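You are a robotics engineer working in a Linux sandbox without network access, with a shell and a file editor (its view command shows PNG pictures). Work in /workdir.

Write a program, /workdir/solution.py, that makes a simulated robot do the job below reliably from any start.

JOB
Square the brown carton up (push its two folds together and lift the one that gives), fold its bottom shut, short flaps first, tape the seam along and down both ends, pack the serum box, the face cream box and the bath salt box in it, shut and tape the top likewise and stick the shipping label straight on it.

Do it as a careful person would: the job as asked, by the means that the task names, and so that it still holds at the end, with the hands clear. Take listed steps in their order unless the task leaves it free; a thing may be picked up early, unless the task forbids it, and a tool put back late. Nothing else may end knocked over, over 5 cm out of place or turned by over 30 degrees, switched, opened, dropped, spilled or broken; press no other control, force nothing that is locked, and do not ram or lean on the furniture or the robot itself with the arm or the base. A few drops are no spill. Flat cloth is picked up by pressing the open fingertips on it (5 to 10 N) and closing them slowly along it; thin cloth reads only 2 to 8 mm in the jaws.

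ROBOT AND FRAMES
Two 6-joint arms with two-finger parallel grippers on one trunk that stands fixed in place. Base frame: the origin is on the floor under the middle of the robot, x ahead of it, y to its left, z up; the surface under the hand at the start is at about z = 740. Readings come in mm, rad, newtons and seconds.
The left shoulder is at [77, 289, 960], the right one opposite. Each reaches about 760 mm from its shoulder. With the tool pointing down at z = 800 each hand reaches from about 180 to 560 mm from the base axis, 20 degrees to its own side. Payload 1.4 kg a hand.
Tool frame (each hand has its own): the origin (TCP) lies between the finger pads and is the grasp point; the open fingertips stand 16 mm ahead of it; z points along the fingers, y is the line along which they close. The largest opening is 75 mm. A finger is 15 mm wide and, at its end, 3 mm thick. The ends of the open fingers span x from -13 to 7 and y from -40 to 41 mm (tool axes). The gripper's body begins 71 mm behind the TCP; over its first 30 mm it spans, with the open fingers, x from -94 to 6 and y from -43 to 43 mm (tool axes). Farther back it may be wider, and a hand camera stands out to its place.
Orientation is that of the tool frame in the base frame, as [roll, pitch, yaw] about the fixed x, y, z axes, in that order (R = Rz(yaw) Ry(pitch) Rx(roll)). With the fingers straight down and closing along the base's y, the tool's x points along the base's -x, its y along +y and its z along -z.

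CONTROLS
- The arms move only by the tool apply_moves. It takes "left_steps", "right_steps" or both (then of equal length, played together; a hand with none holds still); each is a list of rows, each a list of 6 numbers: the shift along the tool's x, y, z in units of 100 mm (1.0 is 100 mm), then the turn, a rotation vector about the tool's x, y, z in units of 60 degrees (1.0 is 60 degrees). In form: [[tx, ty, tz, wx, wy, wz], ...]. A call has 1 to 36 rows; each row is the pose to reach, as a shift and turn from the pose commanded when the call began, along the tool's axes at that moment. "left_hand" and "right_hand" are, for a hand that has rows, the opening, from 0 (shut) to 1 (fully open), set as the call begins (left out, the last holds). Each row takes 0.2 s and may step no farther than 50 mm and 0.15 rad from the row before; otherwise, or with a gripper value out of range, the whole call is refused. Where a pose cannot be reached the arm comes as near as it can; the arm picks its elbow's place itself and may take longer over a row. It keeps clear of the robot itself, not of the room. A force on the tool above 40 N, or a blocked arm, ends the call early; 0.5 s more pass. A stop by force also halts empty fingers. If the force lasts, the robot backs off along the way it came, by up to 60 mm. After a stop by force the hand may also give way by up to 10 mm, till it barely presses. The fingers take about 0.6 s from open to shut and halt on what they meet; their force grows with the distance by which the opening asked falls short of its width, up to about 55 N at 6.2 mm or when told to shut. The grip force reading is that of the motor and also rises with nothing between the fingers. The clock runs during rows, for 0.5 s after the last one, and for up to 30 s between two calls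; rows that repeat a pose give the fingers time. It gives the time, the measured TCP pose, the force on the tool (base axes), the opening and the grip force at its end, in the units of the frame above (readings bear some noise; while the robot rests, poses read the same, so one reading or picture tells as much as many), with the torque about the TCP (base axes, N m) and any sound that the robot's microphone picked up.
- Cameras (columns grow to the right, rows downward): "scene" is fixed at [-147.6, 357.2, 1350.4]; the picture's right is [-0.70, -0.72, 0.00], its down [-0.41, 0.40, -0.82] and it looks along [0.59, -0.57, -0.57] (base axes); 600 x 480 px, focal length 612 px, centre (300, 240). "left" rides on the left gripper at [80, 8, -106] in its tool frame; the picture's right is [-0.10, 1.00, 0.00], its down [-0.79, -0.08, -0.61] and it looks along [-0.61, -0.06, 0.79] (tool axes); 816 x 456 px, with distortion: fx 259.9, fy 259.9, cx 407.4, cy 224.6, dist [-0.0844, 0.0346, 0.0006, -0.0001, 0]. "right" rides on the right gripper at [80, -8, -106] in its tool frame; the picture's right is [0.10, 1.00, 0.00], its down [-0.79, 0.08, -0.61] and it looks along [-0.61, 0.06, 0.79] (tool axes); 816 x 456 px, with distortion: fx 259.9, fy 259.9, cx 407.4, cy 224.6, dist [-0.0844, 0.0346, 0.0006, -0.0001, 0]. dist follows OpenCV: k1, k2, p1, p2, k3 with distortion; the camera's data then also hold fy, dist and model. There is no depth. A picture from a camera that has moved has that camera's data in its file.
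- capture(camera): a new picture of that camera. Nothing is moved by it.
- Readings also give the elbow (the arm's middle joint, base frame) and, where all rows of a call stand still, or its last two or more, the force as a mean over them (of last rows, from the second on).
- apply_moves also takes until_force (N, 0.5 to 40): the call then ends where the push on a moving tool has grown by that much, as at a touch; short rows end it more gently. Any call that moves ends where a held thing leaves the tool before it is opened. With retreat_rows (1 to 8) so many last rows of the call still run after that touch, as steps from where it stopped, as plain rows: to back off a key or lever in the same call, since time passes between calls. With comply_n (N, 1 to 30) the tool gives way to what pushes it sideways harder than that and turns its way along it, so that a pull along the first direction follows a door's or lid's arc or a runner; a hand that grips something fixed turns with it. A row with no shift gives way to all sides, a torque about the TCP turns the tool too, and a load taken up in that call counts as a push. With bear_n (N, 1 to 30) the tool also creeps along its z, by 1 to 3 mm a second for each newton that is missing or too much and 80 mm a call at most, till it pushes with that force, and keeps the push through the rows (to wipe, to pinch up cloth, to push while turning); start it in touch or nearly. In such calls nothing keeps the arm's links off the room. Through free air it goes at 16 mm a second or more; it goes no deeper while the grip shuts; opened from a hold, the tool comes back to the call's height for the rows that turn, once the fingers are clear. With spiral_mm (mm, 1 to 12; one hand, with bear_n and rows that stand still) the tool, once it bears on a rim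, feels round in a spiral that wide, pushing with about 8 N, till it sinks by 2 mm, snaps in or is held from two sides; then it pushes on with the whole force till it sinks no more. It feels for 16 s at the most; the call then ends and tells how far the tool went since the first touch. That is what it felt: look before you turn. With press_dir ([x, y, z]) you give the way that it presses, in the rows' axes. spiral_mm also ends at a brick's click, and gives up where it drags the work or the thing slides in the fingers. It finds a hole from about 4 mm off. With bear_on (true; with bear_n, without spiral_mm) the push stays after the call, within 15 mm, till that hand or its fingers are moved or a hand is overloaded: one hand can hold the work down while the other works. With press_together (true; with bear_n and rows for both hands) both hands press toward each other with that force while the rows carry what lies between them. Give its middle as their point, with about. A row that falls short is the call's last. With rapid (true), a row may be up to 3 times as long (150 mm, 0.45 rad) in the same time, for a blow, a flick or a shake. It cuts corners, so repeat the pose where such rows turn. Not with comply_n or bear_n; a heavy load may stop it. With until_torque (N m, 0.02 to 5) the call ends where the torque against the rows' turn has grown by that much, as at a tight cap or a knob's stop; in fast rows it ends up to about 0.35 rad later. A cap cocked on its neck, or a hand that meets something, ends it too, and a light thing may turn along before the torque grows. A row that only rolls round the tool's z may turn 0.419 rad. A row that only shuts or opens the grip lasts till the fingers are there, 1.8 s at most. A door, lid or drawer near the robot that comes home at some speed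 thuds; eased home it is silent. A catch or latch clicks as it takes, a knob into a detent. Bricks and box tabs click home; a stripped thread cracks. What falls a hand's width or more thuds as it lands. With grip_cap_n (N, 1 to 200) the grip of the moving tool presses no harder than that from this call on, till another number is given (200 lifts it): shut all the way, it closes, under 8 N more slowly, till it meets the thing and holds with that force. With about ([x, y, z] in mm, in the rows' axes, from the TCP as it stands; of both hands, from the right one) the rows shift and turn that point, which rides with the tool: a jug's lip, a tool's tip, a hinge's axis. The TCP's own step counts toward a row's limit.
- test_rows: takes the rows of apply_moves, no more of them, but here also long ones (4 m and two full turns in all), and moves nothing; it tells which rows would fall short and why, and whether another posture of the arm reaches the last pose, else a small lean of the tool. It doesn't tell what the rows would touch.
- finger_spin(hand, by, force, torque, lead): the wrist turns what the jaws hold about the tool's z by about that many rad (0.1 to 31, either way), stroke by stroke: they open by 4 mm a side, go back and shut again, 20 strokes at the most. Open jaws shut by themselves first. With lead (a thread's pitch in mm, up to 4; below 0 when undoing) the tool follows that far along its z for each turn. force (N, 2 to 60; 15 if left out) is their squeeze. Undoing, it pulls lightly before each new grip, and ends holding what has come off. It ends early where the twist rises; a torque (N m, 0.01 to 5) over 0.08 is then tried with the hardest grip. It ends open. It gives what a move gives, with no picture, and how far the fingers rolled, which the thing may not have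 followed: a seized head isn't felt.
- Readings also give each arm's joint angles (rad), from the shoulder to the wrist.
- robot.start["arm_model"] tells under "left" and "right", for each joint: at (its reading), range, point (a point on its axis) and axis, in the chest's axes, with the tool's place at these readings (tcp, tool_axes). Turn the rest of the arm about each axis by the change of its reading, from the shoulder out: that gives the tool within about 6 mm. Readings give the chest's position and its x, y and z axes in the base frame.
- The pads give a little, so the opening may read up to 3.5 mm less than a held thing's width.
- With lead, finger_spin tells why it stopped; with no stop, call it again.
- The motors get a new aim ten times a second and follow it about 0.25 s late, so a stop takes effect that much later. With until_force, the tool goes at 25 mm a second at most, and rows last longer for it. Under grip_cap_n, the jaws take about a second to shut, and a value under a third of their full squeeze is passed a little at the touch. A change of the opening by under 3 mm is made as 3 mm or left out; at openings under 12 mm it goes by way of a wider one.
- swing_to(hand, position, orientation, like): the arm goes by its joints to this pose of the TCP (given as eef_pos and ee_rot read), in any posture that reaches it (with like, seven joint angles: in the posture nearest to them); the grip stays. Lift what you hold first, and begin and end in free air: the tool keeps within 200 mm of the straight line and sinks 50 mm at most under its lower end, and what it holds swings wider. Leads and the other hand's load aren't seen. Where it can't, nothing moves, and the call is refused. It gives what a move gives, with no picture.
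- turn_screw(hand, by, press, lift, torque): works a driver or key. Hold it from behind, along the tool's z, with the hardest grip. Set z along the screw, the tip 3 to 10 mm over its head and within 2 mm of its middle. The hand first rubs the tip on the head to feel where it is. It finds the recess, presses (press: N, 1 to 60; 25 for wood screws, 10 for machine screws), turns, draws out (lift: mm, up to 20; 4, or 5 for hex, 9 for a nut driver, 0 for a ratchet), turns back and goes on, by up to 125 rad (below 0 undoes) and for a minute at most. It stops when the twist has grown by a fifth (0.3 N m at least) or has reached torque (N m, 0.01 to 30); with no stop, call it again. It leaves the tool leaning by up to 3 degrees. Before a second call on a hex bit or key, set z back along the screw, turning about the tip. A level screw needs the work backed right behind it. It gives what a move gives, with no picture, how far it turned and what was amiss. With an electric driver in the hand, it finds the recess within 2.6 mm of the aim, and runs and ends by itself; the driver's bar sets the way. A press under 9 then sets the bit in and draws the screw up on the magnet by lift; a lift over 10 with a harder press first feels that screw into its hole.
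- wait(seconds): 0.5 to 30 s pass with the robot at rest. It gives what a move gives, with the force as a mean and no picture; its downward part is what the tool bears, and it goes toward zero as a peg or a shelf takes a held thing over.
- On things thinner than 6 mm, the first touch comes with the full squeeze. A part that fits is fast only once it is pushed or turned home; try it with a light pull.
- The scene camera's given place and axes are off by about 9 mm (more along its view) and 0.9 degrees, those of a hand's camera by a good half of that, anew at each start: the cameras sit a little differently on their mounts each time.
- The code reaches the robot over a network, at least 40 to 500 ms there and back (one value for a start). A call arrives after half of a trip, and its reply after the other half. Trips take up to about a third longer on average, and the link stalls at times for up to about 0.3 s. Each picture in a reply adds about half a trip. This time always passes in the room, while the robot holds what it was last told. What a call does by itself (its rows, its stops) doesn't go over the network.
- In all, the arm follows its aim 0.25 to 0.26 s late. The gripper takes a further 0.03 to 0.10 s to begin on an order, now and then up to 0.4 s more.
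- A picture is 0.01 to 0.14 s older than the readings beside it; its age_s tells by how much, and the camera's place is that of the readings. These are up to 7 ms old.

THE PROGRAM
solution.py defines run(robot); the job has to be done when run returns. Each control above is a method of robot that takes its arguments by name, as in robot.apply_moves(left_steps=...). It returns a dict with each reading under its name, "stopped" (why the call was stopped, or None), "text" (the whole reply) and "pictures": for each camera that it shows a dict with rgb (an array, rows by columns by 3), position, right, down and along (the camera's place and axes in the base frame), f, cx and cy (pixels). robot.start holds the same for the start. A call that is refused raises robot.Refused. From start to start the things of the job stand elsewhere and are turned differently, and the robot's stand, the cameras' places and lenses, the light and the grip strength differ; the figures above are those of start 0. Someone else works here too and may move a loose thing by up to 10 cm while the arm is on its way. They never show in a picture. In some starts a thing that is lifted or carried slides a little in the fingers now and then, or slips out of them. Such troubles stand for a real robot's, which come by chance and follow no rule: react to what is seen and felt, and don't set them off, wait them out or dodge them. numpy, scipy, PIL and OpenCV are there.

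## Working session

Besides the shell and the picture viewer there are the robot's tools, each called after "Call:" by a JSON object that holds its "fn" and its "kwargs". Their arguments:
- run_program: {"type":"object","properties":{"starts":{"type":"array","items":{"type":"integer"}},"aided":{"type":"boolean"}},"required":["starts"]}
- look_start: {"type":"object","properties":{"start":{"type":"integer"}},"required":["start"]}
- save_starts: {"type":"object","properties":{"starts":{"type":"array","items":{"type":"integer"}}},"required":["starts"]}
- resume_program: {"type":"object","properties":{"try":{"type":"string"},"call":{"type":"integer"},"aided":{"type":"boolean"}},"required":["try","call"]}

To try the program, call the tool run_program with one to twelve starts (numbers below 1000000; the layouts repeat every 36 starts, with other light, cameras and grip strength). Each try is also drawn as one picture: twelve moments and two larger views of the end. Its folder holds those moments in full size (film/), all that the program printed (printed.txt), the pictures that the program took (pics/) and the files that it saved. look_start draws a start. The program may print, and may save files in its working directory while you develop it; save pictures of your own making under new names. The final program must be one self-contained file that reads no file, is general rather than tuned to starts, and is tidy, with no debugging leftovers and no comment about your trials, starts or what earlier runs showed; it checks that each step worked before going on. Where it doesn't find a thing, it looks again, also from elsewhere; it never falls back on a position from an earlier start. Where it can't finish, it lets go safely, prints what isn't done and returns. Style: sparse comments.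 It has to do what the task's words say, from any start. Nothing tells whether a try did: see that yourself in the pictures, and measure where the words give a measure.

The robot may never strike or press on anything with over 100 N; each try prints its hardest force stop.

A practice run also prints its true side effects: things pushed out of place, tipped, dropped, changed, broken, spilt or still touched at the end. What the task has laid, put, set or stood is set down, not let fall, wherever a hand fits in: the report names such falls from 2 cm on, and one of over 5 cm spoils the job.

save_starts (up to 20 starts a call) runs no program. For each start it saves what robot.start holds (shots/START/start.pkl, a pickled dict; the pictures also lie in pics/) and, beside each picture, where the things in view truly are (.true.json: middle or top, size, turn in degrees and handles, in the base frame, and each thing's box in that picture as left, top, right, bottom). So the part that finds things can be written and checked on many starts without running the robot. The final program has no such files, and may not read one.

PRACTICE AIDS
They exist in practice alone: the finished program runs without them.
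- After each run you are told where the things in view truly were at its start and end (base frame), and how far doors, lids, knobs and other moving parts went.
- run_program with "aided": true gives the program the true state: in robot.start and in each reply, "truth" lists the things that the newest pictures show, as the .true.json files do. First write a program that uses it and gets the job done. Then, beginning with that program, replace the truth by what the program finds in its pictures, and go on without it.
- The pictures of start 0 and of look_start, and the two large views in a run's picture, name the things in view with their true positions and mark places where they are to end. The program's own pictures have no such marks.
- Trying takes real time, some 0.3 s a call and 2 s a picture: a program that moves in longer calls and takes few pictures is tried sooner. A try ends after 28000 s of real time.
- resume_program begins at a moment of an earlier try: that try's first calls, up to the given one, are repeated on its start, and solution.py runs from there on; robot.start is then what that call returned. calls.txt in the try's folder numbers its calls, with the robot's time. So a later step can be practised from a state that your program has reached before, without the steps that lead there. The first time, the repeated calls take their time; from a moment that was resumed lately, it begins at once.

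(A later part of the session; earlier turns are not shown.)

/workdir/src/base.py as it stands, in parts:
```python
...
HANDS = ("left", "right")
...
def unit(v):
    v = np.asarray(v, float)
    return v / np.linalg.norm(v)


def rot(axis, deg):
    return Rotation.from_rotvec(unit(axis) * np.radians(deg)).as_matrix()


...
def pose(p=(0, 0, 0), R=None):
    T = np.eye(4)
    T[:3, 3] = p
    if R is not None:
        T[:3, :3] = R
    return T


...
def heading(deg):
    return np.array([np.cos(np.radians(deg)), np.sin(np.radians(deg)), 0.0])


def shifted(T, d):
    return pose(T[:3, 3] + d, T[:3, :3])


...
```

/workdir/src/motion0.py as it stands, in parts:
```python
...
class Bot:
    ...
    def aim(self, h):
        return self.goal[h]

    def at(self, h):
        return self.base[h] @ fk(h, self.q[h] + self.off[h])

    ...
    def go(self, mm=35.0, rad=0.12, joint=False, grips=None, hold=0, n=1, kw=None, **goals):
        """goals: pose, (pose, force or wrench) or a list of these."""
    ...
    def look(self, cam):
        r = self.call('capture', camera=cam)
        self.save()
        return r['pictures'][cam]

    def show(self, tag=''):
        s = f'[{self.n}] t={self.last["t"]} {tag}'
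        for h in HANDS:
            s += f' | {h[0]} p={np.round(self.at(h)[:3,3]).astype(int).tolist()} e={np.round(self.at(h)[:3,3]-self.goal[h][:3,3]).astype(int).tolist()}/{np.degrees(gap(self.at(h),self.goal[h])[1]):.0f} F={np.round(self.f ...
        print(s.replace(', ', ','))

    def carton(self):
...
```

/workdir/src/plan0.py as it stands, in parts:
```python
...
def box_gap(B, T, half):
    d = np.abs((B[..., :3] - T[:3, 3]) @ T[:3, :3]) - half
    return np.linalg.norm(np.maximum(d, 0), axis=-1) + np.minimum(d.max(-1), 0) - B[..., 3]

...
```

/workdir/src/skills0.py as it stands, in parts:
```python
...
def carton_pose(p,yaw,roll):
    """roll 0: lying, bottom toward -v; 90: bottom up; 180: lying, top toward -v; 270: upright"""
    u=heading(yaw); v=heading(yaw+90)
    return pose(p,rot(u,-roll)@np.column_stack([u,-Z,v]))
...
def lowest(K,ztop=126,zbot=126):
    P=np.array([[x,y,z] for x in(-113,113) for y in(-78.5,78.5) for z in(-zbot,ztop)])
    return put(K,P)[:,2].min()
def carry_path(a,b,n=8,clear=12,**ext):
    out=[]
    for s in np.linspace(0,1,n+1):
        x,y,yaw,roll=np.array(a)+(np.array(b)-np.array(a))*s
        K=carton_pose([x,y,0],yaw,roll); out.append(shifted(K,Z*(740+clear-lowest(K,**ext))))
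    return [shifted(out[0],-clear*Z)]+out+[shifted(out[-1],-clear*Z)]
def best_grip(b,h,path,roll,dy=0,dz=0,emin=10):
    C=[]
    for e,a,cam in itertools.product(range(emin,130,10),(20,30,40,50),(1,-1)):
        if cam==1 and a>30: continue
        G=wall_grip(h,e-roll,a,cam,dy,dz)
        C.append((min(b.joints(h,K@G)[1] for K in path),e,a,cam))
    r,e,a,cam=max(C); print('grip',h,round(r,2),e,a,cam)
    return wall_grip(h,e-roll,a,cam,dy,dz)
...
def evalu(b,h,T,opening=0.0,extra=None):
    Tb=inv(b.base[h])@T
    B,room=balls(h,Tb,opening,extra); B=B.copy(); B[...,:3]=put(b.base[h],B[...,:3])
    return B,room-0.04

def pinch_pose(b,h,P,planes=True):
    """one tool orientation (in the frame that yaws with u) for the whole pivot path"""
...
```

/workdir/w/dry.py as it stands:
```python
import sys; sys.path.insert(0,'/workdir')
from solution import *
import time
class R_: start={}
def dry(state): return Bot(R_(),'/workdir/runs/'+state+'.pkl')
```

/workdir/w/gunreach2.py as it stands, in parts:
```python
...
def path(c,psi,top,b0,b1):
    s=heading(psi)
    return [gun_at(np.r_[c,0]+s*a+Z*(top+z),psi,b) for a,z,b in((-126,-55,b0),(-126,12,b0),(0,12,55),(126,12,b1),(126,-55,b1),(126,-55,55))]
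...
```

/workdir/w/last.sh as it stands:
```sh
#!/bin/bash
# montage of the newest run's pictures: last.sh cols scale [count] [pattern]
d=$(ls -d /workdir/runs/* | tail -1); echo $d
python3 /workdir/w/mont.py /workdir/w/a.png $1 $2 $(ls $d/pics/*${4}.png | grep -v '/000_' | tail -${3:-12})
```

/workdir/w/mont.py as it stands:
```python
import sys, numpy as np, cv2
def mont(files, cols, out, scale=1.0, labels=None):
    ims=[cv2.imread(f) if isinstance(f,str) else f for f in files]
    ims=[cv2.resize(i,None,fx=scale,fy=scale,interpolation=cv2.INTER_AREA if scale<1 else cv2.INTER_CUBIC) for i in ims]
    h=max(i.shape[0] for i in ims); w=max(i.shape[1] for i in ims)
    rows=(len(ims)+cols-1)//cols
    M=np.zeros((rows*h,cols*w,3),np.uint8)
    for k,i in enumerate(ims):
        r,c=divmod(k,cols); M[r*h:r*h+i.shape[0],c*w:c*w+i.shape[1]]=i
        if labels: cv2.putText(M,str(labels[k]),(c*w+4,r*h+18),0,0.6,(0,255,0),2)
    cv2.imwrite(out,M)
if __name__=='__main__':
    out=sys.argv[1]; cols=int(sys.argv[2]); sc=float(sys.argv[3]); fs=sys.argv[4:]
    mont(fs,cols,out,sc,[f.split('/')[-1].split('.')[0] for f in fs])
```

```bash
cd /workdir; cat >> src/skills0.py <<'E'

def rel(b):
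    """tips in the frames of the short walls: (out, along the wall toward the back, toward the top)"""
    t=b.truth; s=''
    for h in HANDS:
        try:
            w=t[f'brown carton {h} wall']; c=np.array(w['centre']); piv=np.array(w['pivot'])
            f=[k for k in (f'brown carton {h} top flap',f'brown carton {h} bottom flap') if k in t][0]
            kz=unit(np.array(t[f]['pivot'])-c)*(1 if 'top' in f else -1); ax=unit(w['axis']); kz=ax*np.sign(ax@kz)
            d=c-piv; d=unit(d-kz*(d@kz)); p=put(b.at(h),[1,0,16])-c
            s+=f' {h}: {np.round([abs(p@np.cross(d,kz)),p@d,p@kz],0)}'
        except Exception as e: s+=f' {h}: ?'
    print('      ',s)
E
cat > solution.py <<'E'
import sys; sys.path.insert(0,'/workdir/src')
from skills0 import *
v=heading(14); c=np.array([406,-133,818.])
p=c-22*v
P=[(p,-76),(p+40*Z,-76)]
def run(robot):
    b=Bot(robot,'/workdir/runs/021_start19/state63.pkl')
    S={h:pinch_pose(b,h,P) for h in HANDS}
    T=lambda h,i,out=0: shifted(S[h][0][i],out*S[h][1][i])
    F=lambda h,i,f: -f*S[h][1][i]
    b.go(joint=True,grips={h:0 for h in HANDS},**{h:shifted(T(h,0,30),90*Z) for h in HANDS})
    b.go(**{h:[T(h,0,30),T(h,0,8)] for h in HANDS}); b.show('near')
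    def see(tag): b.show(tag); b.look('left'); b.carton(); rel(b)
    for f in (1,3,6):
        b.go(n=2,**{h:(T(h,0),F(h,0,f)) for h in HANDS}); see(f)
    for d in (0,2,5,10,20,35):
        b.go(mm=4,**{h:(shifted(T(h,0),d*Z),F(h,0,6)) for h in HANDS}); see(('z',d))
E
```

```text
(no output)
```

Call:
{"fn": "resume_program", "kwargs": {"try": "021_start19", "call": 63, "aided": true}}

```text
start 19: the program ran to its end; ended at 135 s after 20 calls; force stops 0; side effects: carton right is still touched; carton left is still touched; picture: runs/031_start19/film.png
truly, at the start (base frame, mm): brown carton middle [385.0, -148.0, 742.0], turned -75.0 degrees; serum box middle [257.0, 189.0, 759.0], turned 96.0 degrees; brown carton inside top [342.0, -159.0, 818.0], turned -75.0 degrees; face cream box middle [382.0, 232.0, 760.0], turned -85.0 degrees; bath salt box middle [360.0, 64.0, 756.0], turned 33.0 degrees; shipping label middle [539.0, 130.0, 815.0], turned -88.0 degrees; brown carton left bottom flap middle [294.0, -136.0, 748.0], turned to 0.0 degrees (shut 90.0, open 0.0); brown carton front bottom flap middle [299.0, -171.0, 742.0], turned to 0.0 degrees (shut 90.0, open 0.0); brown carton left wall middle [375.0, -114.0, 748.0], turned to 2.0 degrees (shut 90.0, open 0.0); brown carton left top flap middle [457.0, -91.0, 748.0], turned to 0.0 degrees (shut 90.0, open 0.0); brown carton back bottom flap middle [339.0, -316.0, 751.0], turned to 0.0 degrees (shut 90.0, open 0.0); brown carton front top flap middle [470.0, -124.0, 742.0], turned to 0.0 degrees (shut 90.0, open 0.0); brown carton back wall middle [424.0, -292.0, 751.0], turned to 178.0 degrees (shut 90.0, open 0.0); brown carton right bottom flap middle [352.0, -348.0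, 744.0], turned to -0.0 degrees (shut 90.0, open 0.0); brown carton back top flap middle [510.0, -269.0, 751.0], turned to 0.0 degrees (shut 90.0, open 0.0); red tape gun middle [435.0, -466.0, 769.0], turned 4.0 degrees
truly, at the end (base frame, mm): brown carton middle [383.0, -115.0, 792.0], turned -65.0 degrees; serum box middle [257.0, 189.0, 759.0], turned 96.0 degrees; face cream box middle [382.0, 232.0, 760.0], turned -85.0 degrees; bath salt box middle [360.0, 64.0, 756.0], turned 33.0 degrees; shipping label middle [539.0, 130.0, 815.0], turned -88.0 degrees; brown carton left wall middle [367.0, -31.0, 847.0], turned to 60.7 degrees (shut 90.0, open 0.0); brown carton right bottom flap middle [385.0, -266.0, 898.0], turned to -4.7 degrees (shut 90.0, open 0.0); brown carton right wall middle [459.0, -233.0, 873.0], turned to 60.7 degrees (shut 90.0, open 0.0); brown carton left bottom flap middle [293.0, -62.0, 873.0], turned to -0.0 degrees (shut 90.0, open 0.0); brown carton left top flap middle [443.0, -1.0, 822.0], turned to 1.3 degrees (shut 90.0, open 0.0); brown carton back bottom flap middle [364.0, -183.0, 946.0], turned to 14.6 degrees (shut 90.0, open 0.0); brown carton back wall middle [444.0, -149.0, 929.0], turned to 119.3 degrees (shut 90.0, open 0.0); brown carton front bottom flap middle [305.0, -146.0, 820.0], turned to 1.2 degrees (shut 90.0, open 0.0); brown carton front top flap middle [461.0, -82.0, 766.0], turned to 0.7 degrees (shut 90.0, open 0.0); brown carton back top flap middle [522.0, -117.0, 902.0], turned to -0.5 degrees (shut 90.0, open 0.0); label feeder middle [565.0, 131.0, 777.0], turned -88.0 degrees
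truly, parts that move: brown carton left bottom flap turns from 90 (shut) to 0 (open) degrees: 0 at the start, 0 to 0 on the way, -0 at the end; brown carton front bottom flap turns from 90 (shut) to 0 (open) degrees: 0 at the start, 0 to 1.2 on the way, 1.2 at the end; brown carton left wall turns from 90 (shut) to 0 (open) degrees: 2 at the start, 2 to 91.9 on the way, 60.7 at the end; brown carton left top flap turns from 90 (shut) to 0 (open) degrees: 0 at the start, 0 to 1.3 on the way, 1.3 at the end; brown carton back bottom flap turns from 90 (shut) to 0 (open) degrees: 0 at the start, 0 to 14.9 on the way, 14.6 at the end; brown carton front top flap turns from 90 (shut) to 0 (open) degrees: 0 at the start, 0 to 0.7 on the way, 0.7 at the end; brown carton back wall turns from 90 (shut) to 0 (open) degrees: 178 at the start, 88.1 to 178 on the way, 119.3 at the end; brown carton right bottom flap turns from 90 (shut) to 0 (open) degrees: -0 at the start, -4.7 to -0 on the way, -4.7 at the end
2,1,-1]/0 F=[3,-4,-1] W=[-1,2,0] o=0.0
     carton [406.0, -132.0, 742.0] yaw -76.0 tilt 0 bbf=15 btf=-0 bw=92 fbf=1 ftf=1 lbf=-0 ltf=1 lw=88 rbf=-0 rtf=-0 rw=88 
        left: [  3.   4. -19.] right: [  3.  -6. -22.]
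[70] t=124.1 6 | l p=[351,-16,821] e=[-1,-3,-1]/0 F=[-2,5,4] W=[0,-4,1] o=0.0 | r p=[416,-262,824] e=[-2,2,-1]/0 F=[2,-6,-2] W=[-2,5,1] o=0.0
     carton [406.0, -132.0, 742.0] yaw -76.0 tilt 0 bbf=15 btf=-0 bw=92 fbf=1 ftf=1 lbf=-0 ltf=1 lw=88 rbf=-0 rtf=-0 rw=88 
        left: [  3.   4. -18.] right: [  2.  -6. -22.]
[72] t=125.8 ('z',0) | l p=[351,-16,821] e=[-1,-3,-1]/0 F=[-2,6,3] W=[0,-4,1] o=0.0 | r p=[417,-262,825] e=[-1,2,0]/0 F=[2,-6,-1] W=[-2,5,0] o=0.0
     carton [406.0, -132.0, 742.0] yaw -76.0 tilt 0 bbf=15 btf=-0 bw=92 fbf=1 ftf=1 lbf=-0 ltf=1 lw=88 rbf=-0 rtf=-0 rw=88 
        left: [  3.   4. -18.] right: [  2.  -5. -21.]
[74] t=127.4 ('z',2) | l p=[351,-16,823] e=[-1,-4,-1]/0 F=[-1,5,-4] W=[-1,-4,1] o=0.0 | r p=[416,-262,825] e=[-2,2,-2]/0 F=[0,-4,-1] W=[-2,4,1] o=0.0
     carton [406.0, -132.0, 742.0] yaw -76.0 tilt 0 bbf=15 btf=-0 bw=92 fbf=1 ftf=1 lbf=-0 ltf=1 lw=88 rbf=-0 rtf=-0 rw=88 
        left: [  4.   2. -18.] right: [  2.  -5. -22.]
[76] t=128.9 ('z',5) | l p=[353,-18,832] e=[1,-5,5]/1 F=[0,3,-4] W=[-1,-4,1] o=0.0 | r p=[416,-262,827] e=[-2,2,-3]/1 F=[1,-5,-2] W=[-1,4,1] o=0.0
     carton [402.0, -122.0, 755.0] yaw -76.0 tilt 7 bbf=15 btf=-0 bw=108 fbf=1 ftf=1 lbf=-0 ltf=1 lw=72 rbf=-2 rtf=-0 rw=72 
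        left: [  5.  -8. -16.] right: [  7. -27. -20.]
[78] t=130.6 ('z',10) | l p=[350,-26,843] e=[-2,-13,11]/3 F=[0,1,-3] W=[0,-3,0] o=0.0 | r p=[409,-255,832] e=[-9,9,-2]/3 F=[1,-3,-2] W=[0,1,2] o=0.0
     carton [393.0, -117.0, 770.0] yaw -73.0 tilt 10 bbf=15 btf=-0 bw=118 fbf=1 ftf=1 lbf=-0 ltf=1 lw=62 rbf=-4 rtf=-0 rw=62 
        left: [  3. -10. -16.] right: [  4. -40. -27.]
[80] t=132.6 ('z',20) | l p=[350,-27,856] e=[-2,-15,15]/4 F=[1,-1,-5] W=[1,-3,-1] o=0.0 | r p=[411,-254,845] e=[-7,10,0]/3 F=[2,-2,-1] W=[0,1,1] o=0.0
     carton [388.0, -116.0, 781.0] yaw -70.0 tilt 14 bbf=15 bw=119 fbf=1 ftf=1 lbf=-0 ltf=1 lw=61 rbf=-5 rtf=-0 rw=61 
        left: [  3. -11. -17.] right: [  5. -40. -32.]
[82] t=134.8 ('z',35) | l p=[348,-26,869] e=[-3,-13,12]/4 F=[2,1,-4] W=[2,-4,-1] o=0.0 | r p=[412,-254,862] e=[-6,10,2]/3 F=[0,-2,-3] W=[0,2,1] o=0.0
     carton [383.0, -115.0, 792.0] yaw -65.0 tilt 19 bbf=15 bw=119 fbf=1 ftf=1 lbf=-0 ltf=1 lw=61 rbf=-5 rtf=-0 rw=61 
        left: [  3. -13. -17.] right: [  4. -37. -41.]
```

```bash
cd /workdir; cat runs/021_start19/calls.txt | tail -18 | cut -c1-100; cat > solution.py <<'E'
import sys; sys.path.insert(0,'/workdir/src')
from skills0 import *
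def run(robot):
    b=Bot(robot,'/workdir/runs/021_start19/state70.pkl')
    P=carry_path((383,-143,-102,0),(400,-120,-100,90),clear=0,n=9)[1:-1]
    P=[shifted(K,-3*Z*(0<i<9)) for i,K in enumerate(P)]
    G={h:best_grip(b,h,P,0,dy=-10,dz=-15) for h in HANDS}
    out={h:-SIDE[h]*X for h in HANDS}; f=6
    W=lambda K,h,f:(K@G[h],-f*K[:3,:3]@out[h])
    b.go(joint=True,grips={h:1 for h in HANDS},**{h:shifted(P[0]@shifted(G[h],30*out[h]),90*Z) for h in HANDS})
    b.go(**{h:[P[0]@shifted(G[h],30*out[h]),P[0]@shifted(G[h],8*out[h])] for h in HANDS}); b.show('near')
    b.go(n=3,hold=1,**{h:[W(P[0],h,1),W(P[0],h,f)] for h in HANDS})
    def see(tag): b.show(tag); b.look('right'); b.carton(); rel(b)
    see('squeezed')
    for i,j in((1,2),(2,4),(4,6),(6,8),(8,10)):
        b.go(mm=12,rad=0.09,**{h:[W(K,h,f) for K in P[i:j]] for h in HANDS}); see(j)
    b.go(n=3,**{h:[W(P[-1],h,0),P[-1]@shifted(G[h],25*out[h])] for h in HANDS}); see('free')
E
```

```text
62 110.4 s apply_moves
63 112.4 s apply_moves
64 117.0 s apply_moves
65 118.9 s apply_moves
66 121.8 s apply_moves
67 124.4 s apply_moves
68 126.7 s apply_moves
69 128.0 s apply_moves
70 128.3 s capture
71 131.2 s apply_moves
72 132.8 s apply_moves
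73 135.7 s apply_moves
74 140.3 s apply_moves
75 142.5 s apply_moves
76 143.7 s apply_moves
77 144.0 s capture
78 144.5 s capture
79 145.0 s capture
```

Call:
{"fn": "resume_program", "kwargs": {"try": "021_start19", "call": 70, "aided": true}}

```text
start 19: the program ran to its end; ended at 152 s after 16 calls; force stops 0; side effects: carton left top is still touched; picture: runs/032_start19/film.png
truly, at the start (base frame, mm): brown carton middle [385.0, -148.0, 742.0], turned -75.0 degrees; serum box middle [257.0, 189.0, 759.0], turned 96.0 degrees; brown carton inside top [342.0, -159.0, 818.0], turned -75.0 degrees; face cream box middle [382.0, 232.0, 760.0], turned -85.0 degrees; bath salt box middle [360.0, 64.0, 756.0], turned 33.0 degrees; shipping label middle [539.0, 130.0, 815.0], turned -88.0 degrees; brown carton left bottom flap middle [294.0, -136.0, 748.0], turned to 0.0 degrees (shut 90.0, open 0.0); brown carton front bottom flap middle [299.0, -171.0, 742.0], turned to 0.0 degrees (shut 90.0, open 0.0); brown carton left wall middle [375.0, -114.0, 748.0], turned to 2.0 degrees (shut 90.0, open 0.0); brown carton left top flap middle [457.0, -91.0, 748.0], turned to 0.0 degrees (shut 90.0, open 0.0); brown carton back bottom flap middle [339.0, -316.0, 751.0], turned to 0.0 degrees (shut 90.0, open 0.0); brown carton front top flap middle [470.0, -124.0, 742.0], turned to 0.0 degrees (shut 90.0, open 0.0); brown carton back wall middle [424.0, -292.0, 751.0], turned to 178.0 degrees (shut 90.0, open 0.0); brown carton right bottom flap middle [352.0, -348.0, 744.0], turned to -0.0 degrees (shut 90.0, open 0.0); brown carton back top flap middle [510.0, -269.0, 751.0], turned to 0.0 degrees (shut 90.0, open 0.0); red tape gun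 middle [435.0, -466.0, 769.0], turned 4.0 degrees
truly, at the end (base frame, mm): brown carton middle [385.0, -101.0, 745.0], turned -103.0 degrees; serum box middle [257.0, 189.0, 759.0], turned 96.0 degrees; face cream box middle [382.0, 232.0, 760.0], turned -85.0 degrees; bath salt box middle [362.0, 69.0, 756.0], turned 21.0 degrees; shipping label middle [539.0, 130.0, 815.0], turned -88.0 degrees; brown carton right wall middle [365.0, -205.0, 822.0], turned to 94.4 degrees (shut 90.0, open 0.0); brown carton right top flap middle [447.0, -225.0, 816.0], turned to 0.8 degrees (shut 90.0, open 0.0); brown carton left wall middle [417.0, 12.0, 821.0], turned to 94.4 degrees (shut 90.0, open 0.0); brown carton left top flap middle [499.0, -8.0, 816.0], turned to 1.1 degrees (shut 90.0, open 0.0); brown carton back wall middle [397.0, -92.0, 898.0], turned to 85.6 degrees (shut 90.0, open 0.0); brown carton back top flap middle [483.0, -113.0, 892.0], turned to -0.2 degrees (shut 90.0, open 0.0); brown carton left bottom flap middle [334.0, 32.0, 827.0], turned to 0.2 degrees (shut 90.0, open 0.0); brown carton right bottom flap middle [282.0, -187.0, 827.0], turned to -1.5 degrees (shut 90.0, open 0.0); brown carton back bottom flap middle [311.0, -72.0, 894.0], turned to 14.2 degrees (shut 90.0, open 0.0); label feeder middle [565.0, 131.0, 777.0], turned -88.0 degrees; brown carton front top flap middle [471.0, -122.0, 742.0], turned to 3.6 degrees (shut 90.0, open 0.0)
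truly, parts that move: brown carton left bottom flap turns from 90 (shut) to 0 (open) degrees: 0 at the start, 0 to 0.2 on the way, 0.2 at the end; brown carton front bottom flap turns from 90 (shut) to 0 (open) degrees: 0 at the start, 0 to 1.2 on the way, 1 at the end; brown carton left wall turns from 90 (shut) to 0 (open) degrees: 2 at the start, 2 to 94.4 on the way, 94.4 at the end; brown carton left top flap turns from 90 (shut) to 0 (open) degrees: 0 at the start, 0 to 1.3 on the way, 1.1 at the end; brown carton back bottom flap turns from 90 (shut) to 0 (open) degrees: 0 at the start, 0 to 14.9 on the way, 14.2 at the end; brown carton front top flap turns from 90 (shut) to 0 (open) degrees: 0 at the start, 0 to 3.6 on the way, 3.6 at the end; brown carton back wall turns from 90 (shut) to 0 (open) degrees: 178 at the start, 85.6 to 178 on the way, 85.6 at the end; brown carton right bottom flap turns from 90 (shut) to 0 (open) degrees: -0 at the start, -3.7 to -0 on the way, -1.5 at the end
grip left 0.18 30 30 1
grip right 0.23 30 30 1
[72] t=135.4 near | l p=[391,-9,840] e=[3,-2,6]/1 F=[0,2,4] W=[0,1,-1] o=74.5 | r p=[333,-268,831] e=[2,1,-3]/0 F=[0,-2,2] W=[-7,-4,-1] o=74.9
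[73] t=137.6 squeezed | l p=[390,-13,840] e=[5,2,7]/2 F=[2,9,3] W=[-1,-8,-2] o=74.5 | r p=[333,-263,832] e=[0,-2,-2]/0 F=[1,-5,-2] W=[3,8,0] o=74.5
     bbf=15 btf=-0 bw=90 fbf=1 lbf=-0 ltf=1 lw=90 rbf=-0 rtf=-0 rw=90 gun [402.0, -561.0, 769.0] yaw 45.0 tilt 0 
        left: [  2. -18. -14.] right: [  2.   9. -20.]
[75] t=139.3 2 | l p=[391,-12,854] e=[1,1,-2]/0 F=[-1,6,-2] W=[-2,-6,0] o=74.5 | r p=[341,-263,853] e=[2,-4,-2]/1 F=[-1,-5,-3] W=[2,9,0] o=74.9
     bbf=15 btf=-0 bw=92 fbf=1 lbf=-0 ltf=1 lw=88 rbf=-0 rtf=-0 rw=88 gun [402.0, -561.0, 769.0] yaw 45.0 tilt 0 
        left: [  2. -30.  -3.] right: [ 2. 29. -9.]
[77] t=141.7 4 | l p=[398,-9,892] e=[-2,0,-1]/1 F=[3,6,-2] W=[-1,-6,1] o=74.5 | r p=[351,-260,891] e=[1,-4,-3]/2 F=[-1,-8,-2] W=[4,10,0] o=74.9
     carton [379.0, -130.0, 742.0] yaw -99.0 tilt 0 bbf=15 btf=-0 bw=92 fbf=1 lbf=-0 ltf=1 lw=88 rbf=-0 rtf=-0 rw=88 
        left: [  2. -67.   2.] right: [ 0. 65. -2.]
[79] t=143.8 6 | l p=[411,-6,911] e=[-1,0,-1]/1 F=[-6,5,0] W=[-1,-6,0] o=74.5 | r p=[363,-255,909] e=[-2,-2,-4]/2 F=[-4,-2,1] W=[3,8,0] o=74.9
     carton [375.0, -106.0, 756.0] yaw -99.0 tilt 5 bbf=15 btf=-0 bw=102 fbf=1 ftf=1 lbf=-0 ltf=1 lw=78 rbf=-0 rtf=-0 rw=78 
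        left: [  3. -80.   8.] right: [ 0. 65.  3.]
[81] t=146.1 8 | l p=[421,-10,914] e=[-4,-7,4]/2 F=[-5,2,1] W=[-1,-2,0] o=74.5 | r p=[377,-245,911] e=[-2,5,1]/1 F=[-3,0,0] W=[1,3,0] o=74.9
     carton [389.0, -101.0, 766.0] yaw -101.0 tilt 13 bbf=15 btf=-0 bw=111 fbf=1 ftf=1 lbf=0 ltf=1 lw=69 rbf=-3 rtf=0 rw=69 
        left: [  3. -91.  12.] right: [ 4. 39. 15.]
[83] t=148.4 10 | l p=[435,-13,916] e=[-2,-15,26]/6 F=[-1,0,3] W=[-1,-1,-3] o=74.5 | r p=[392,-242,891] e=[-1,4,1]/1 F=[-4,-1,1] W=[1,3,0] o=74.9
     carton [386.0, -96.0, 773.0] yaw -104.0 tilt 16 bbf=14 btf=-0 bw=115 ftf=2 lbf=0 ltf=1 lw=65 rbf=-4 rtf=0 rw=65 
        left: [  0. -94.  20.] right: [ 5.  9. 32.]
[85] t=151.1 free | l p=[448,22,917] e=[6,-4,26]/6 F=[-8,0,5] W=[0,0,-5] o=74.5 | r p=[389,-272,890] e=[0,-1,0]/0 F=[-3,3,1] W=[0,1,0] o=74.9
     carton [385.0, -101.0, 745.0] yaw -103.0 tilt 4 bbf=14 btf=-0 bw=86 ftf=4 lbf=0 ltf=1 lw=94 rbf=-2 rtf=1 rw=94 
        left: [  4. -92.  20.] right: [49. 61. 31.]
```

```bash
cd /workdir; w/last.sh 4 0.45 10; head -12 $(ls -d runs/* | tail -1)/printed.txt
```

```text
/workdir/runs/032_start19
grip left 0.18 30 30 1
grip right 0.23 30 30 1
[72] t=135.4 near | l p=[391,-9,840] e=[3,-2,6]/1 F=[0,2,4] W=[0,1,-1] o=74.5 | r p=[333,-268,831] e=[2,1,-3]/0 F=[0,-2,2] W=[-7,-4,-1] o=74.9
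[73] t=137.6 squeezed | l p=[390,-13,840] e=[5,2,7]/2 F=[2,9,3] W=[-1,-8,-2] o=74.5 | r p=[333,-263,832] e=[0,-2,-2]/0 F=[1,-5,-2] W=[3,8,0] o=74.5
     bbf=15 btf=-0 bw=90 fbf=1 lbf=-0 ltf=1 lw=90 rbf=-0 rtf=-0 rw=90 gun [402.0, -561.0, 769.0] yaw 45.0 tilt 0 
        left: [  2. -18. -14.] right: [  2.   9. -20.]
[75] t=139.3 2 | l p=[391,-12,854] e=[1,1,-2]/0 F=[-1,6,-2] W=[-2,-6,0] o=74.5 | r p=[341,-263,853] e=[2,-4,-2]/1 F=[-1,-5,-3] W=[2,9,0] o=74.9
     bbf=15 btf=-0 bw=92 fbf=1 lbf=-0 ltf=1 lw=88 rbf=-0 rtf=-0 rw=88 gun [402.0, -561.0, 769.0] yaw 45.0 tilt 0 
        left: [  2. -30.  -3.] right: [ 2. 29. -9.]
[77] t=141.7 4 | l p=[398,-9,892] e=[-2,0,-1]/1 F=[3,6,-2] W=[-1,-6,1] o=74.5 | r p=[351,-260,891] e=[1,-4,-3]/2 F=[-1,-8,-2] W=[4,10,0] o=74.9
     carton [379.0, -130.0, 742.0] yaw -99.0 tilt 0 bbf=15 btf=-0 bw=92 fbf=1 lbf=-0 ltf=1 lw=88 rbf=-0 rtf=-0 rw=88 
        left: [  2. -67.   2.] right: [ 0. 65. -2.]
```

View /workdir/w/a.png

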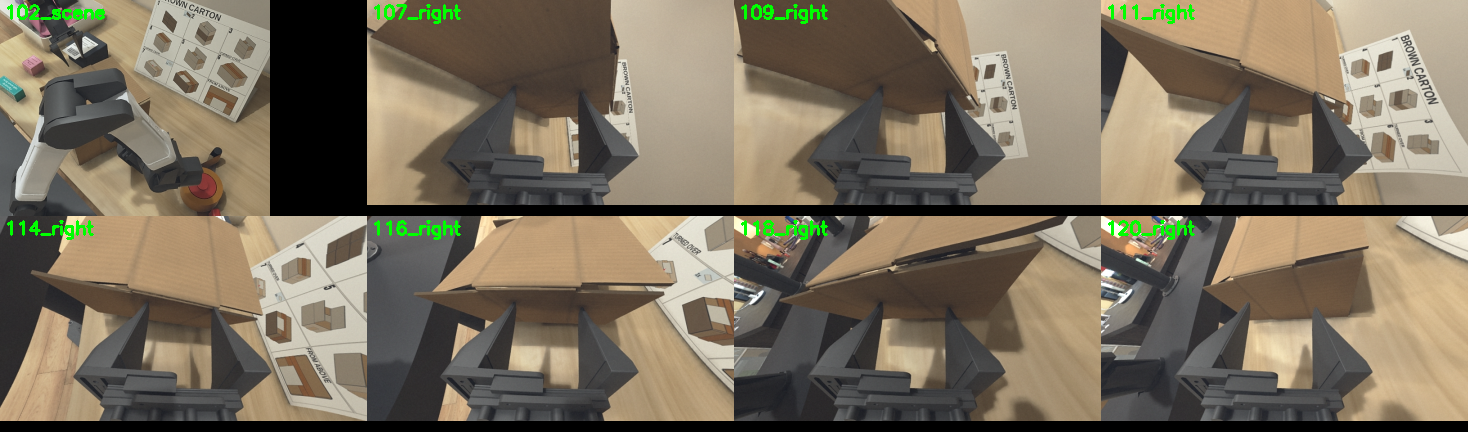

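```bash
cd /workdir; grep -A1 '^\[5[01]\]' runs/015_start19/printed.txt | cut -c1-250; tail -3 runs/015_start19/printed.txt | cut -c1-250; sed -i 's/p@d,p@kz/-SIDE[h]*p@d,p@kz/' src/skills0.py; cat > solution.py <<'E'
import sys; sys.path.insert(0,'/workdir/src')
from skills0 import *
def run(robot):
    b=Bot(robot,'/workdir/runs/015_start19/state51.pkl')
    b.go(right=shifted(b.aim('right'),np.array([0,-120,30.])))
    b.look('left'); b.carton()
    t=b.truth['brown carton']; yaw=t['yaw']; u=heading(yaw); v=heading(yaw+90); c=np.array(t['centre'])+76*Z
    P=[(c-22*v,yaw),(c-22*v+40*Z,yaw)]
    S={h:pinch_pose(b,h,P) for h in HANDS}
    T=lambda h,i,out=0: shifted(S[h][0][i],out*S[h][1][i])
    F=lambda h,i,f: -f*S[h][1][i]
    b.go(joint=True,grips={h:0 for h in HANDS},**{h:shifted(T(h,0,50),90*Z) for h in HANDS})
    b.go(**{h:[T(h,0,30),T(h,0,8)] for h in HANDS}); b.show('near')
    def see(tag): b.show(tag); b.look('left'); b.carton(); rel(b)
    b.go(n=2,**{h:[(T(h,0),F(h,0,1)),(T(h,0),F(h,0,6))] for h in HANDS}); see(6)
    for d in (5,10,20,35):
        b.go(mm=4,**{h:(shifted(T(h,0),d*Z),F(h,0,6)) for h in HANDS}); see(('z',d))
E
```

```text
[51] t=89.3 off | l p=[323,104,913] e=[-4,2,-1]/1 F=[1,0,-1] W=[0,-1,0] o=0.0 | r p=[436,-334,883] e=[0,-1,1]/1 F=[0,1,1] W=[0,0,0] o=0.0
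     carton [392.0, -137.0, 742.0] yaw -76.0 tilt 0 bbf=0 btf=-0 bw=88 fbf=0 lbf=-0 ltf=1 lw=92 rbf=-0 rtf=-0 rw=92 gun [433.0, -577.0, 769.0] yaw 4.0 tilt 0 
[54] t=95.1 flap45 | l p=[323,104,913] e=[-4,2,-1]/1 F=[2,-2,-2] W=[0,-1,0] o=0.0 | r p=[299,-167,879] e=[6,5,9]/2 F=[2,1,5] W=[3,0,-6] o=0.0
     carton [406.0, -133.0, 742.0] yaw -76.0 tilt 0 bbf=33 btf=-0 bw=88 fbf=1 lbf=-0 ltf=1 lw=92 rbf=-0 rtf=-0 rw=92 
     carton [406.0, -133.0, 742.0] yaw -76.0 tilt 0 bbf=15 btf=-0 bw=88 fbf=1 lbf=-0 ltf=1 lw=92 rbf=-0 rtf=-0 rw=92 
```

Call:
{"fn": "resume_program", "kwargs": {"try": "015_start19", "call": 51, "aided": true}}

```text
start 19: the program crashed; ended at 92 s after 2 calls; force stops 0; side effects: none; picture: runs/033_start19/film.png
truly, at the start (base frame, mm): brown carton middle [385.0, -148.0, 742.0], turned -75.0 degrees; serum box middle [257.0, 189.0, 759.0], turned 96.0 degrees; brown carton inside top [342.0, -159.0, 818.0], turned -75.0 degrees; face cream box middle [382.0, 232.0, 760.0], turned -85.0 degrees; bath salt box middle [360.0, 64.0, 756.0], turned 33.0 degrees; shipping label middle [539.0, 130.0, 815.0], turned -88.0 degrees; brown carton left bottom flap middle [294.0, -136.0, 748.0], turned to 0.0 degrees (shut 90.0, open 0.0); brown carton front bottom flap middle [299.0, -171.0, 742.0], turned to 0.0 degrees (shut 90.0, open 0.0); brown carton left wall middle [375.0, -114.0, 748.0], turned to 2.0 degrees (shut 90.0, open 0.0); brown carton left top flap middle [457.0, -91.0, 748.0], turned to 0.0 degrees (shut 90.0, open 0.0); brown carton back bottom flap middle [339.0, -316.0, 751.0], turned to 0.0 degrees (shut 90.0, open 0.0); brown carton front top flap middle [470.0, -124.0, 742.0], turned to 0.0 degrees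 (shut 90.0, open 0.0); brown carton back wall middle [424.0, -292.0, 751.0], turned to 178.0 degrees (shut 90.0, open 0.0); brown carton right bottom flap middle [352.0, -348.0, 744.0], turned to -0.0 degrees (shut 90.0, open 0.0); brown carton back top flap middle [510.0, -269.0, 751.0], turned to 0.0 degrees (shut 90.0, open 0.0); red tape gun middle [435.0, -466.0, 769.0], turned 4.0 degrees
truly, at the end (base frame, mm): brown carton middle [392.0, -137.0, 742.0], turned -76.0 degrees; serum box middle [257.0, 189.0, 759.0], turned 96.0 degrees; face cream box middle [382.0, 232.0, 760.0], turned -85.0 degrees; bath salt box middle [360.0, 64.0, 756.0], turned 33.0 degrees; shipping label middle [539.0, 130.0, 815.0], turned -88.0 degrees; brown carton left wall middle [364.0, -26.0, 819.0], turned to 92.1 degrees (shut 90.0, open 0.0); brown carton left bottom flap middle [282.0, -47.0, 819.0], turned to -0.0 degrees (shut 90.0, open 0.0); red tape gun middle [433.0, -577.0, 769.0], turned 4.0 degrees; brown carton left top flap middle [446.0, -6.0, 819.0], turned to 1.3 degrees (shut 90.0, open 0.0); brown carton right wall middle [419.0, -243.0, 819.0], turned to 92.1 degrees (shut 90.0, open 0.0); brown carton right bottom flap middle [337.0, -264.0, 819.0], turned to -0.0 degrees (shut 90.0, open 0.0); brown carton back wall middle [391.0, -132.0, 895.0], turned to 87.9 degrees (shut 90.0, open 0.0); brown carton right top flap middle [501.0, -222.0, 819.0], turned to -0.0 degrees (shut 90.0, open 0.0); brown carton back bottom flap middle [305.0, -154.0, 895.0], turned to 0.0 degrees (shut 90.0, open 0.0); brown carton back top flap middle [477.0, -110.0, 896.0], turned to -0.5 degrees (shut 90.0, open 0.0); label feeder middle [565.0, 131.0, 777.0], turned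 -88.0 degrees
truly, parts that move: brown carton left bottom flap turns from 90 (shut) to 0 (open) degrees: 0 at the start, 0 to 0 on the way, -0 at the end; brown carton front bottom flap turns from 90 (shut) to 0 (open) degrees: 0 at the start, 0 to 0.2 on the way, 0.2 at the end; brown carton left wall turns from 90 (shut) to 0 (open) degrees: 2 at the start, 2 to 135 on the way, 92.1 at the end; brown carton left top flap turns from 90 (shut) to 0 (open) degrees: 0 at the start, 0 to 4.7 on the way, 1.3 at the end; brown carton back bottom flap turns from 90 (shut) to 0 (open) degrees: 0 at the start, 0 to 0 on the way, 0 at the end; brown carton front top flap turns from 90 (shut) to 0 (open) degrees: 0 at the start, 0 to 0.7 on the way, 0.7 at the end; brown carton back wall turns from 90 (shut) to 0 (open) degrees: 178 at the start, 45 to 178 on the way, 87.9 at the end; brown carton right bottom flap turns from 90 (shut) to 0 (open) degrees: -0 at the start, -0 to -0 on the way, -0 at the end
     bbf=0 btf=-0 bw=88 fbf=0 lbf=-0 ltf=1 lw=92 rbf=-0 rw=92 gun [433.0, -577.0, 769.0] yaw 4.0 tilt 0 
Traceback (most recent call last):
  File "solution.py", line 7, in run
    t=b.truth['brown carton']; yaw=t['yaw']; u=heading(yaw); v=heading(yaw+90); c=np.array(t['centre'])+76*Z
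      ~~~~~~~^^^^^^^^^^^^^^^^
KeyError: 'brown carton'
```

```bash
cd /workdir; sed -i "s/t=b.truth\['brown carton'\]/t=dict(yaw=-76,centre=[392,-137,742])/" solution.py
```

```text
(no output)
```

Call:
{"fn": "resume_program", "kwargs": {"try": "015_start19", "call": 51, "aided": true}}

```text
start 19: the program ran to its end; ended at 108 s after 14 calls; force stops 0; side effects: carton right is still touched; carton left is still touched; picture: runs/034_start19/film.png
truly, at the start (base frame, mm): brown carton middle [385.0, -148.0, 742.0], turned -75.0 degrees; serum box middle [257.0, 189.0, 759.0], turned 96.0 degrees; brown carton inside top [342.0, -159.0, 818.0], turned -75.0 degrees; face cream box middle [382.0, 232.0, 760.0], turned -85.0 degrees; bath salt box middle [360.0, 64.0, 756.0], turned 33.0 degrees; shipping label middle [539.0, 130.0, 815.0], turned -88.0 degrees; brown carton left bottom flap middle [294.0, -136.0, 748.0], turned to 0.0 degrees (shut 90.0, open 0.0); brown carton front bottom flap middle [299.0, -171.0, 742.0], turned to 0.0 degrees (shut 90.0, open 0.0); brown carton left wall middle [375.0, -114.0, 748.0], turned to 2.0 degrees (shut 90.0, open 0.0); brown carton left top flap middle [457.0, -91.0, 748.0], turned to 0.0 degrees (shut 90.0, open 0.0); brown carton back bottom flap middle [339.0, -316.0, 751.0], turned to 0.0 degrees (shut 90.0, open 0.0); brown carton front top flap middle [470.0, -124.0, 742.0], turned to 0.0 degrees (shut 90.0, open 0.0); brown carton back wall middle [424.0, -292.0, 751.0], turned to 178.0 degrees (shut 90.0, open 0.0); brown carton right bottom flap middle [352.0, -348.0, 744.0], turned to -0.0 degrees (shut 90.0, open 0.0); brown carton back top flap middle [510.0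, -269.0, 751.0], turned to 0.0 degrees (shut 90.0, open 0.0); red tape gun middle [435.0, -466.0, 769.0], turned 4.0 degrees
truly, at the end (base frame, mm): brown carton middle [369.0, -116.0, 795.0], turned -64.0 degrees; serum box middle [257.0, 189.0, 759.0], turned 96.0 degrees; face cream box middle [382.0, 232.0, 760.0], turned -85.0 degrees; bath salt box middle [360.0, 64.0, 756.0], turned 33.0 degrees; shipping label middle [539.0, 130.0, 815.0], turned -88.0 degrees; brown carton left wall middle [355.0, -35.0, 850.0], turned to 58.3 degrees (shut 90.0, open 0.0); brown carton right bottom flap middle [378.0, -268.0, 900.0], turned to -0.0 degrees (shut 90.0, open 0.0); brown carton right wall middle [451.0, -236.0, 871.0], turned to 58.3 degrees (shut 90.0, open 0.0); brown carton left bottom flap middle [282.0, -67.0, 879.0], turned to -0.0 degrees (shut 90.0, open 0.0); brown carton left top flap middle [429.0, -4.0, 821.0], turned to 1.3 degrees (shut 90.0, open 0.0); brown carton back bottom flap middle [361.0, -188.0, 956.0], turned to 0.0 degrees (shut 90.0, open 0.0); brown carton back wall middle [438.0, -155.0, 926.0], turned to 121.7 degrees (shut 90.0, open 0.0); brown carton front bottom flap middle [292.0, -149.0, 826.0], turned to 0.2 degrees (shut 90.0, open 0.0); brown carton front top flap middle [445.0, -82.0, 765.0], turned to 0.7 degrees (shut 90.0, open 0.0); brown carton back top flap middle [514.0, -122.0, 896.0], turned to -0.5 degrees (shut 90.0, open 0.0); label feeder middle [565.0, 131.0, 777.0], turned -88.0 degrees
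truly, parts that move: brown carton left bottom flap turns from 90 (shut) to 0 (open) degrees: 0 at the start, 0 to 0 on the way, -0 at the end; brown carton front bottom flap turns from 90 (shut) to 0 (open) degrees: 0 at the start, 0 to 0.2 on the way, 0.2 at the end; brown carton left wall turns from 90 (shut) to 0 (open) degrees: 2 at the start, 2 to 92.1 on the way, 58.3 at the end; brown carton left top flap turns from 90 (shut) to 0 (open) degrees: 0 at the start, 0 to 1.3 on the way, 1.3 at the end; brown carton back bottom flap turns from 90 (shut) to 0 (open) degrees: 0 at the start, 0 to 0 on the way, 0 at the end; brown carton front top flap turns from 90 (shut) to 0 (open) degrees: 0 at the start, 0 to 0.7 on the way, 0.7 at the end; brown carton back wall turns from 90 (shut) to 0 (open) degrees: 178 at the start, 87.9 to 178 on the way, 121.7 at the end; brown carton right bottom flap turns from 90 (shut) to 0 (open) degrees: -0 at the start, -0 to -0 on the way, -0 at the end
     carton [392.0, -137.0, 742.0] yaw -76.0 tilt 0 bbf=0 btf=-0 bw=88 lbf=-0 ltf=1 lw=92 rbf=-0 rtf=-0 rw=92 gun [433.0, -577.0, 769.0] yaw 4.0 tilt 0 
left score -0.01 room 0.11 slope 0.09 low -0.0 z [ 0.38 -0.87 -0.32] x [ 0.66  0.5  -0.56]
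right score 0.18 room 0.28 slope 0.05 low 3.0 z [ 0.    0.69 -0.72] x [0.   0.72 0.69]
[55] t=98.3 near | l p=[337,-10,822] e=[1,-1,1]/0 F=[0,2,3] W=[-1,1,0] o=0.0 | r p=[403,-275,822] e=[-3,0,-3]/1 F=[6,-3,-3] W=[0,-1,1] o=0.0
[56] t=99.9 6 | l p=[337,-20,825] e=[-1,-4,3]/1 F=[-2,7,1] W=[2,-5,0] o=0.0 | r p=[402,-266,825] e=[-2,2,1]/1 F=[4,-7,-2] W=[-1,5,0] o=0.0
     carton [392.0, -137.0, 742.0] yaw -76.0 tilt 0 bbf=0 btf=-0 bw=92 fbf=0 ftf=1 lbf=-0 ltf=1 lw=88 rbf=-0 rtf=-0 rw=88 
        left: [  4.   0. -18.] right: [  2.  -4. -22.]
[58] t=101.7 ('z',5) | l p=[339,-21,832] e=[1,-4,5]/1 F=[0,4,-3] W=[1,-5,0] o=0.0 | r p=[402,-266,828] e=[-2,2,-2]/1 F=[5,-6,-2] W=[-1,4,1] o=0.0
     carton [390.0, -126.0, 746.0] yaw -75.0 tilt 2 bbf=0 btf=-0 bw=102 fbf=0 ftf=1 lbf=-0 ltf=1 lw=78 rbf=-0 rtf=-0 rw=78 
        left: [  3.   8. -17.] right: [  3.  -7. -23.]
[60] t=103.4 ('z',10) | l p=[336,-29,844] e=[-2,-13,12]/4 F=[0,2,-1] W=[1,-4,-1] o=0.0 | r p=[396,-258,834] e=[-8,9,0]/3 F=[2,-4,-2] W=[0,1,1] o=0.0
     carton [378.0, -118.0, 771.0] yaw -72.0 tilt 11 bbf=0 btf=-0 bw=120 fbf=0 ftf=1 lbf=-0 ltf=1 lw=60 rbf=-0 rtf=-0 rw=60 
        left: [  3.   9. -17.] right: [  5. -39. -31.]
[62] t=105.4 ('z',20) | l p=[336,-31,857] e=[-2,-14,15]/4 F=[3,0,-6] W=[2,-4,-1] o=0.0 | r p=[395,-257,845] e=[-9,10,1]/3 F=[0,-2,-2] W=[0,1,1] o=0.0
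     carton [373.0, -116.0, 783.0] yaw -69.0 tilt 15 bbf=0 btf=-0 bw=122 fbf=0 ftf=1 lbf=-0 ltf=1 lw=58 rbf=-0 rtf=-0 rw=58 
        left: [  3.  10. -17.] right: [  4. -41. -37.]
[64] t=107.5 ('z',35) | l p=[336,-31,871] e=[-2,-14,14]/4 F=[1,0,-4] W=[1,-3,-1] o=0.0 | r p=[398,-258,863] e=[-6,10,3]/3 F=[2,-3,-2] W=[0,2,1] o=0.0
     carton [369.0, -116.0, 795.0] yaw -64.0 tilt 21 bbf=0 btf=-0 bw=122 fbf=0 ftf=1 lbf=-0 ltf=1 lw=58 rbf=-0 rtf=-0 rw=58 
        left: [  2.  11. -17.] right: [  4. -39. -45.]
```

```bash
cd /workdir
cat > w/fg.py <<'E'
exec(open('/workdir/w/dry.py').read())
b=dry('021_start19/state63')
BODY=[(pose([0,0,700]),np.array([135,360,200.])),(pose([60,300,950]),np.array([60,60,60.])),(pose([60,-300,950]),np.array([60,60,60.]))]
def flap_grip(c,yaw,roll,pitch,gam,flip,du):
    u=heading(yaw); v=heading(yaw+90); R=rot(u,-roll)
    p=R@(du*u-112*v+76.75*Z)
    z0=rot(u,-pitch)@v; n=rot(u,-pitch)@Z
    z=rot(n,gam)@z0; y=n*flip
    K=carton_pose([0,0,0],yaw,roll)
    return pose(np.r_[c,740-lowest(K)]+p,np.column_stack([np.cross(y,z),y,z]))
def score(h,c,yaw):
    C=[(g,f,du) for g in(-30,-15,0,15,30) for f in(1,-1) for du in(-25,0,25) if g*f>=-15]
    T=np.array([[flap_grip(c,yaw,r,p,*k) for r,p in((0,25),(30,40),(60,60),(90,78))] for k in C])
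    T[:,1:3,2,3]+=10
    B,room=evalu(b,h,T,20)
    cl=np.min([box_gap(B[...,:-3,:],*x).min(-1) for x in BODY],0)
    s=np.minimum(room/0.3,cl/30).min(1); i=np.argmax(s); return s[i],C[i]
if __name__=='__main__':
  for yaw in (-150,-120,-90,-60,-30):
    print('yaw',yaw)
    for x in (540,460,380,320):
        print(x,' | '.join(' '.join('%5.1f'%score(h,(x,y),yaw)[0] for h in HANDS) for y in(100,0,-100,-200,-300)))
E
python3 w/fg.py
```

```text
yaw -150
540   0.2  -3.7 |  -1.7  -3.5 |  -4.2  -0.8 |  -7.0   0.4 |  -9.8   0.5
460   0.4  -3.3 |  -0.3  -3.0 |  -3.0  -0.9 |  -5.7   1.2 |  -8.6   1.2
380   0.8  -2.8 |   0.2  -2.4 |  -1.8  -1.0 |  -4.6   0.5 |  -7.4   1.2
320   0.4  -2.4 |   0.4  -2.6 |  -1.1  -1.2 |  -3.7   0.0 |  -6.3   0.4
yaw -120
540  -2.2  -1.9 |  -3.9  -1.4 |  -5.2  -0.8 |  -6.8  -0.1 |  -8.5   0.4
460  -0.2  -1.8 |  -1.6  -0.1 |  -3.0   1.2 |  -4.6   1.4 |  -6.5   0.9
380   0.5  -0.8 |   0.4   0.5 |  -0.8   0.7 |  -2.6   0.8 |  -4.7   0.6
320  -0.6  -1.4 |  -0.3   0.0 |   0.5   0.0 |  -1.1   0.4 |  -3.4   0.4
yaw -90
540  -0.9  -1.9 |  -1.3  -0.9 |  -2.2  -0.5 |  -3.7  -0.6 |  -5.5  -0.9
460   0.3  -0.4 |   0.3   0.2 |  -0.3   0.5 |  -1.6   0.4 |  -3.6   0.5
380   0.5  -0.7 |   0.4   0.4 |  -0.6   0.5 |  -1.1   0.4 |  -1.9  -0.3
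320  -0.4  -0.4 |  -0.4  -0.4 |  -0.4  -0.4 |  -1.3  -0.6 |  -2.0  -1.2
yaw -60
540  -0.7  -4.9 |  -1.3  -3.6 |  -1.8  -1.9 |  -2.3  -0.2 |  -3.3   0.4
460   1.0  -2.7 |  -0.3  -1.3 |  -2.0  -0.0 |  -2.5   0.4 |  -2.9   0.8
380   0.7  -0.6 |   0.5   0.3 |  -0.6   0.5 |  -3.0   0.5 |  -3.2   0.5
320   0.0   0.5 |   0.0  -0.3 |  -1.3  -0.6 |  -3.5  -1.0 |  -3.6   0.4
yaw -30
540  -0.9  -4.2 |  -3.6  -1.6 |  -3.7   0.3 |  -5.2  -0.2 |  -8.6   0.5
460  -0.7  -2.9 |  -3.0  -0.2 |  -3.4   0.6 |  -4.9   1.4 |  -8.3   1.2
380  -0.9  -1.8 |  -2.3   0.2 |  -2.9   0.8 |  -4.8   1.3 |  -8.2   1.2
320  -1.1  -1.1 |  -2.6   0.4 |  -2.4   0.5 |  -4.8   0.5 |  -8.2   1.4
```

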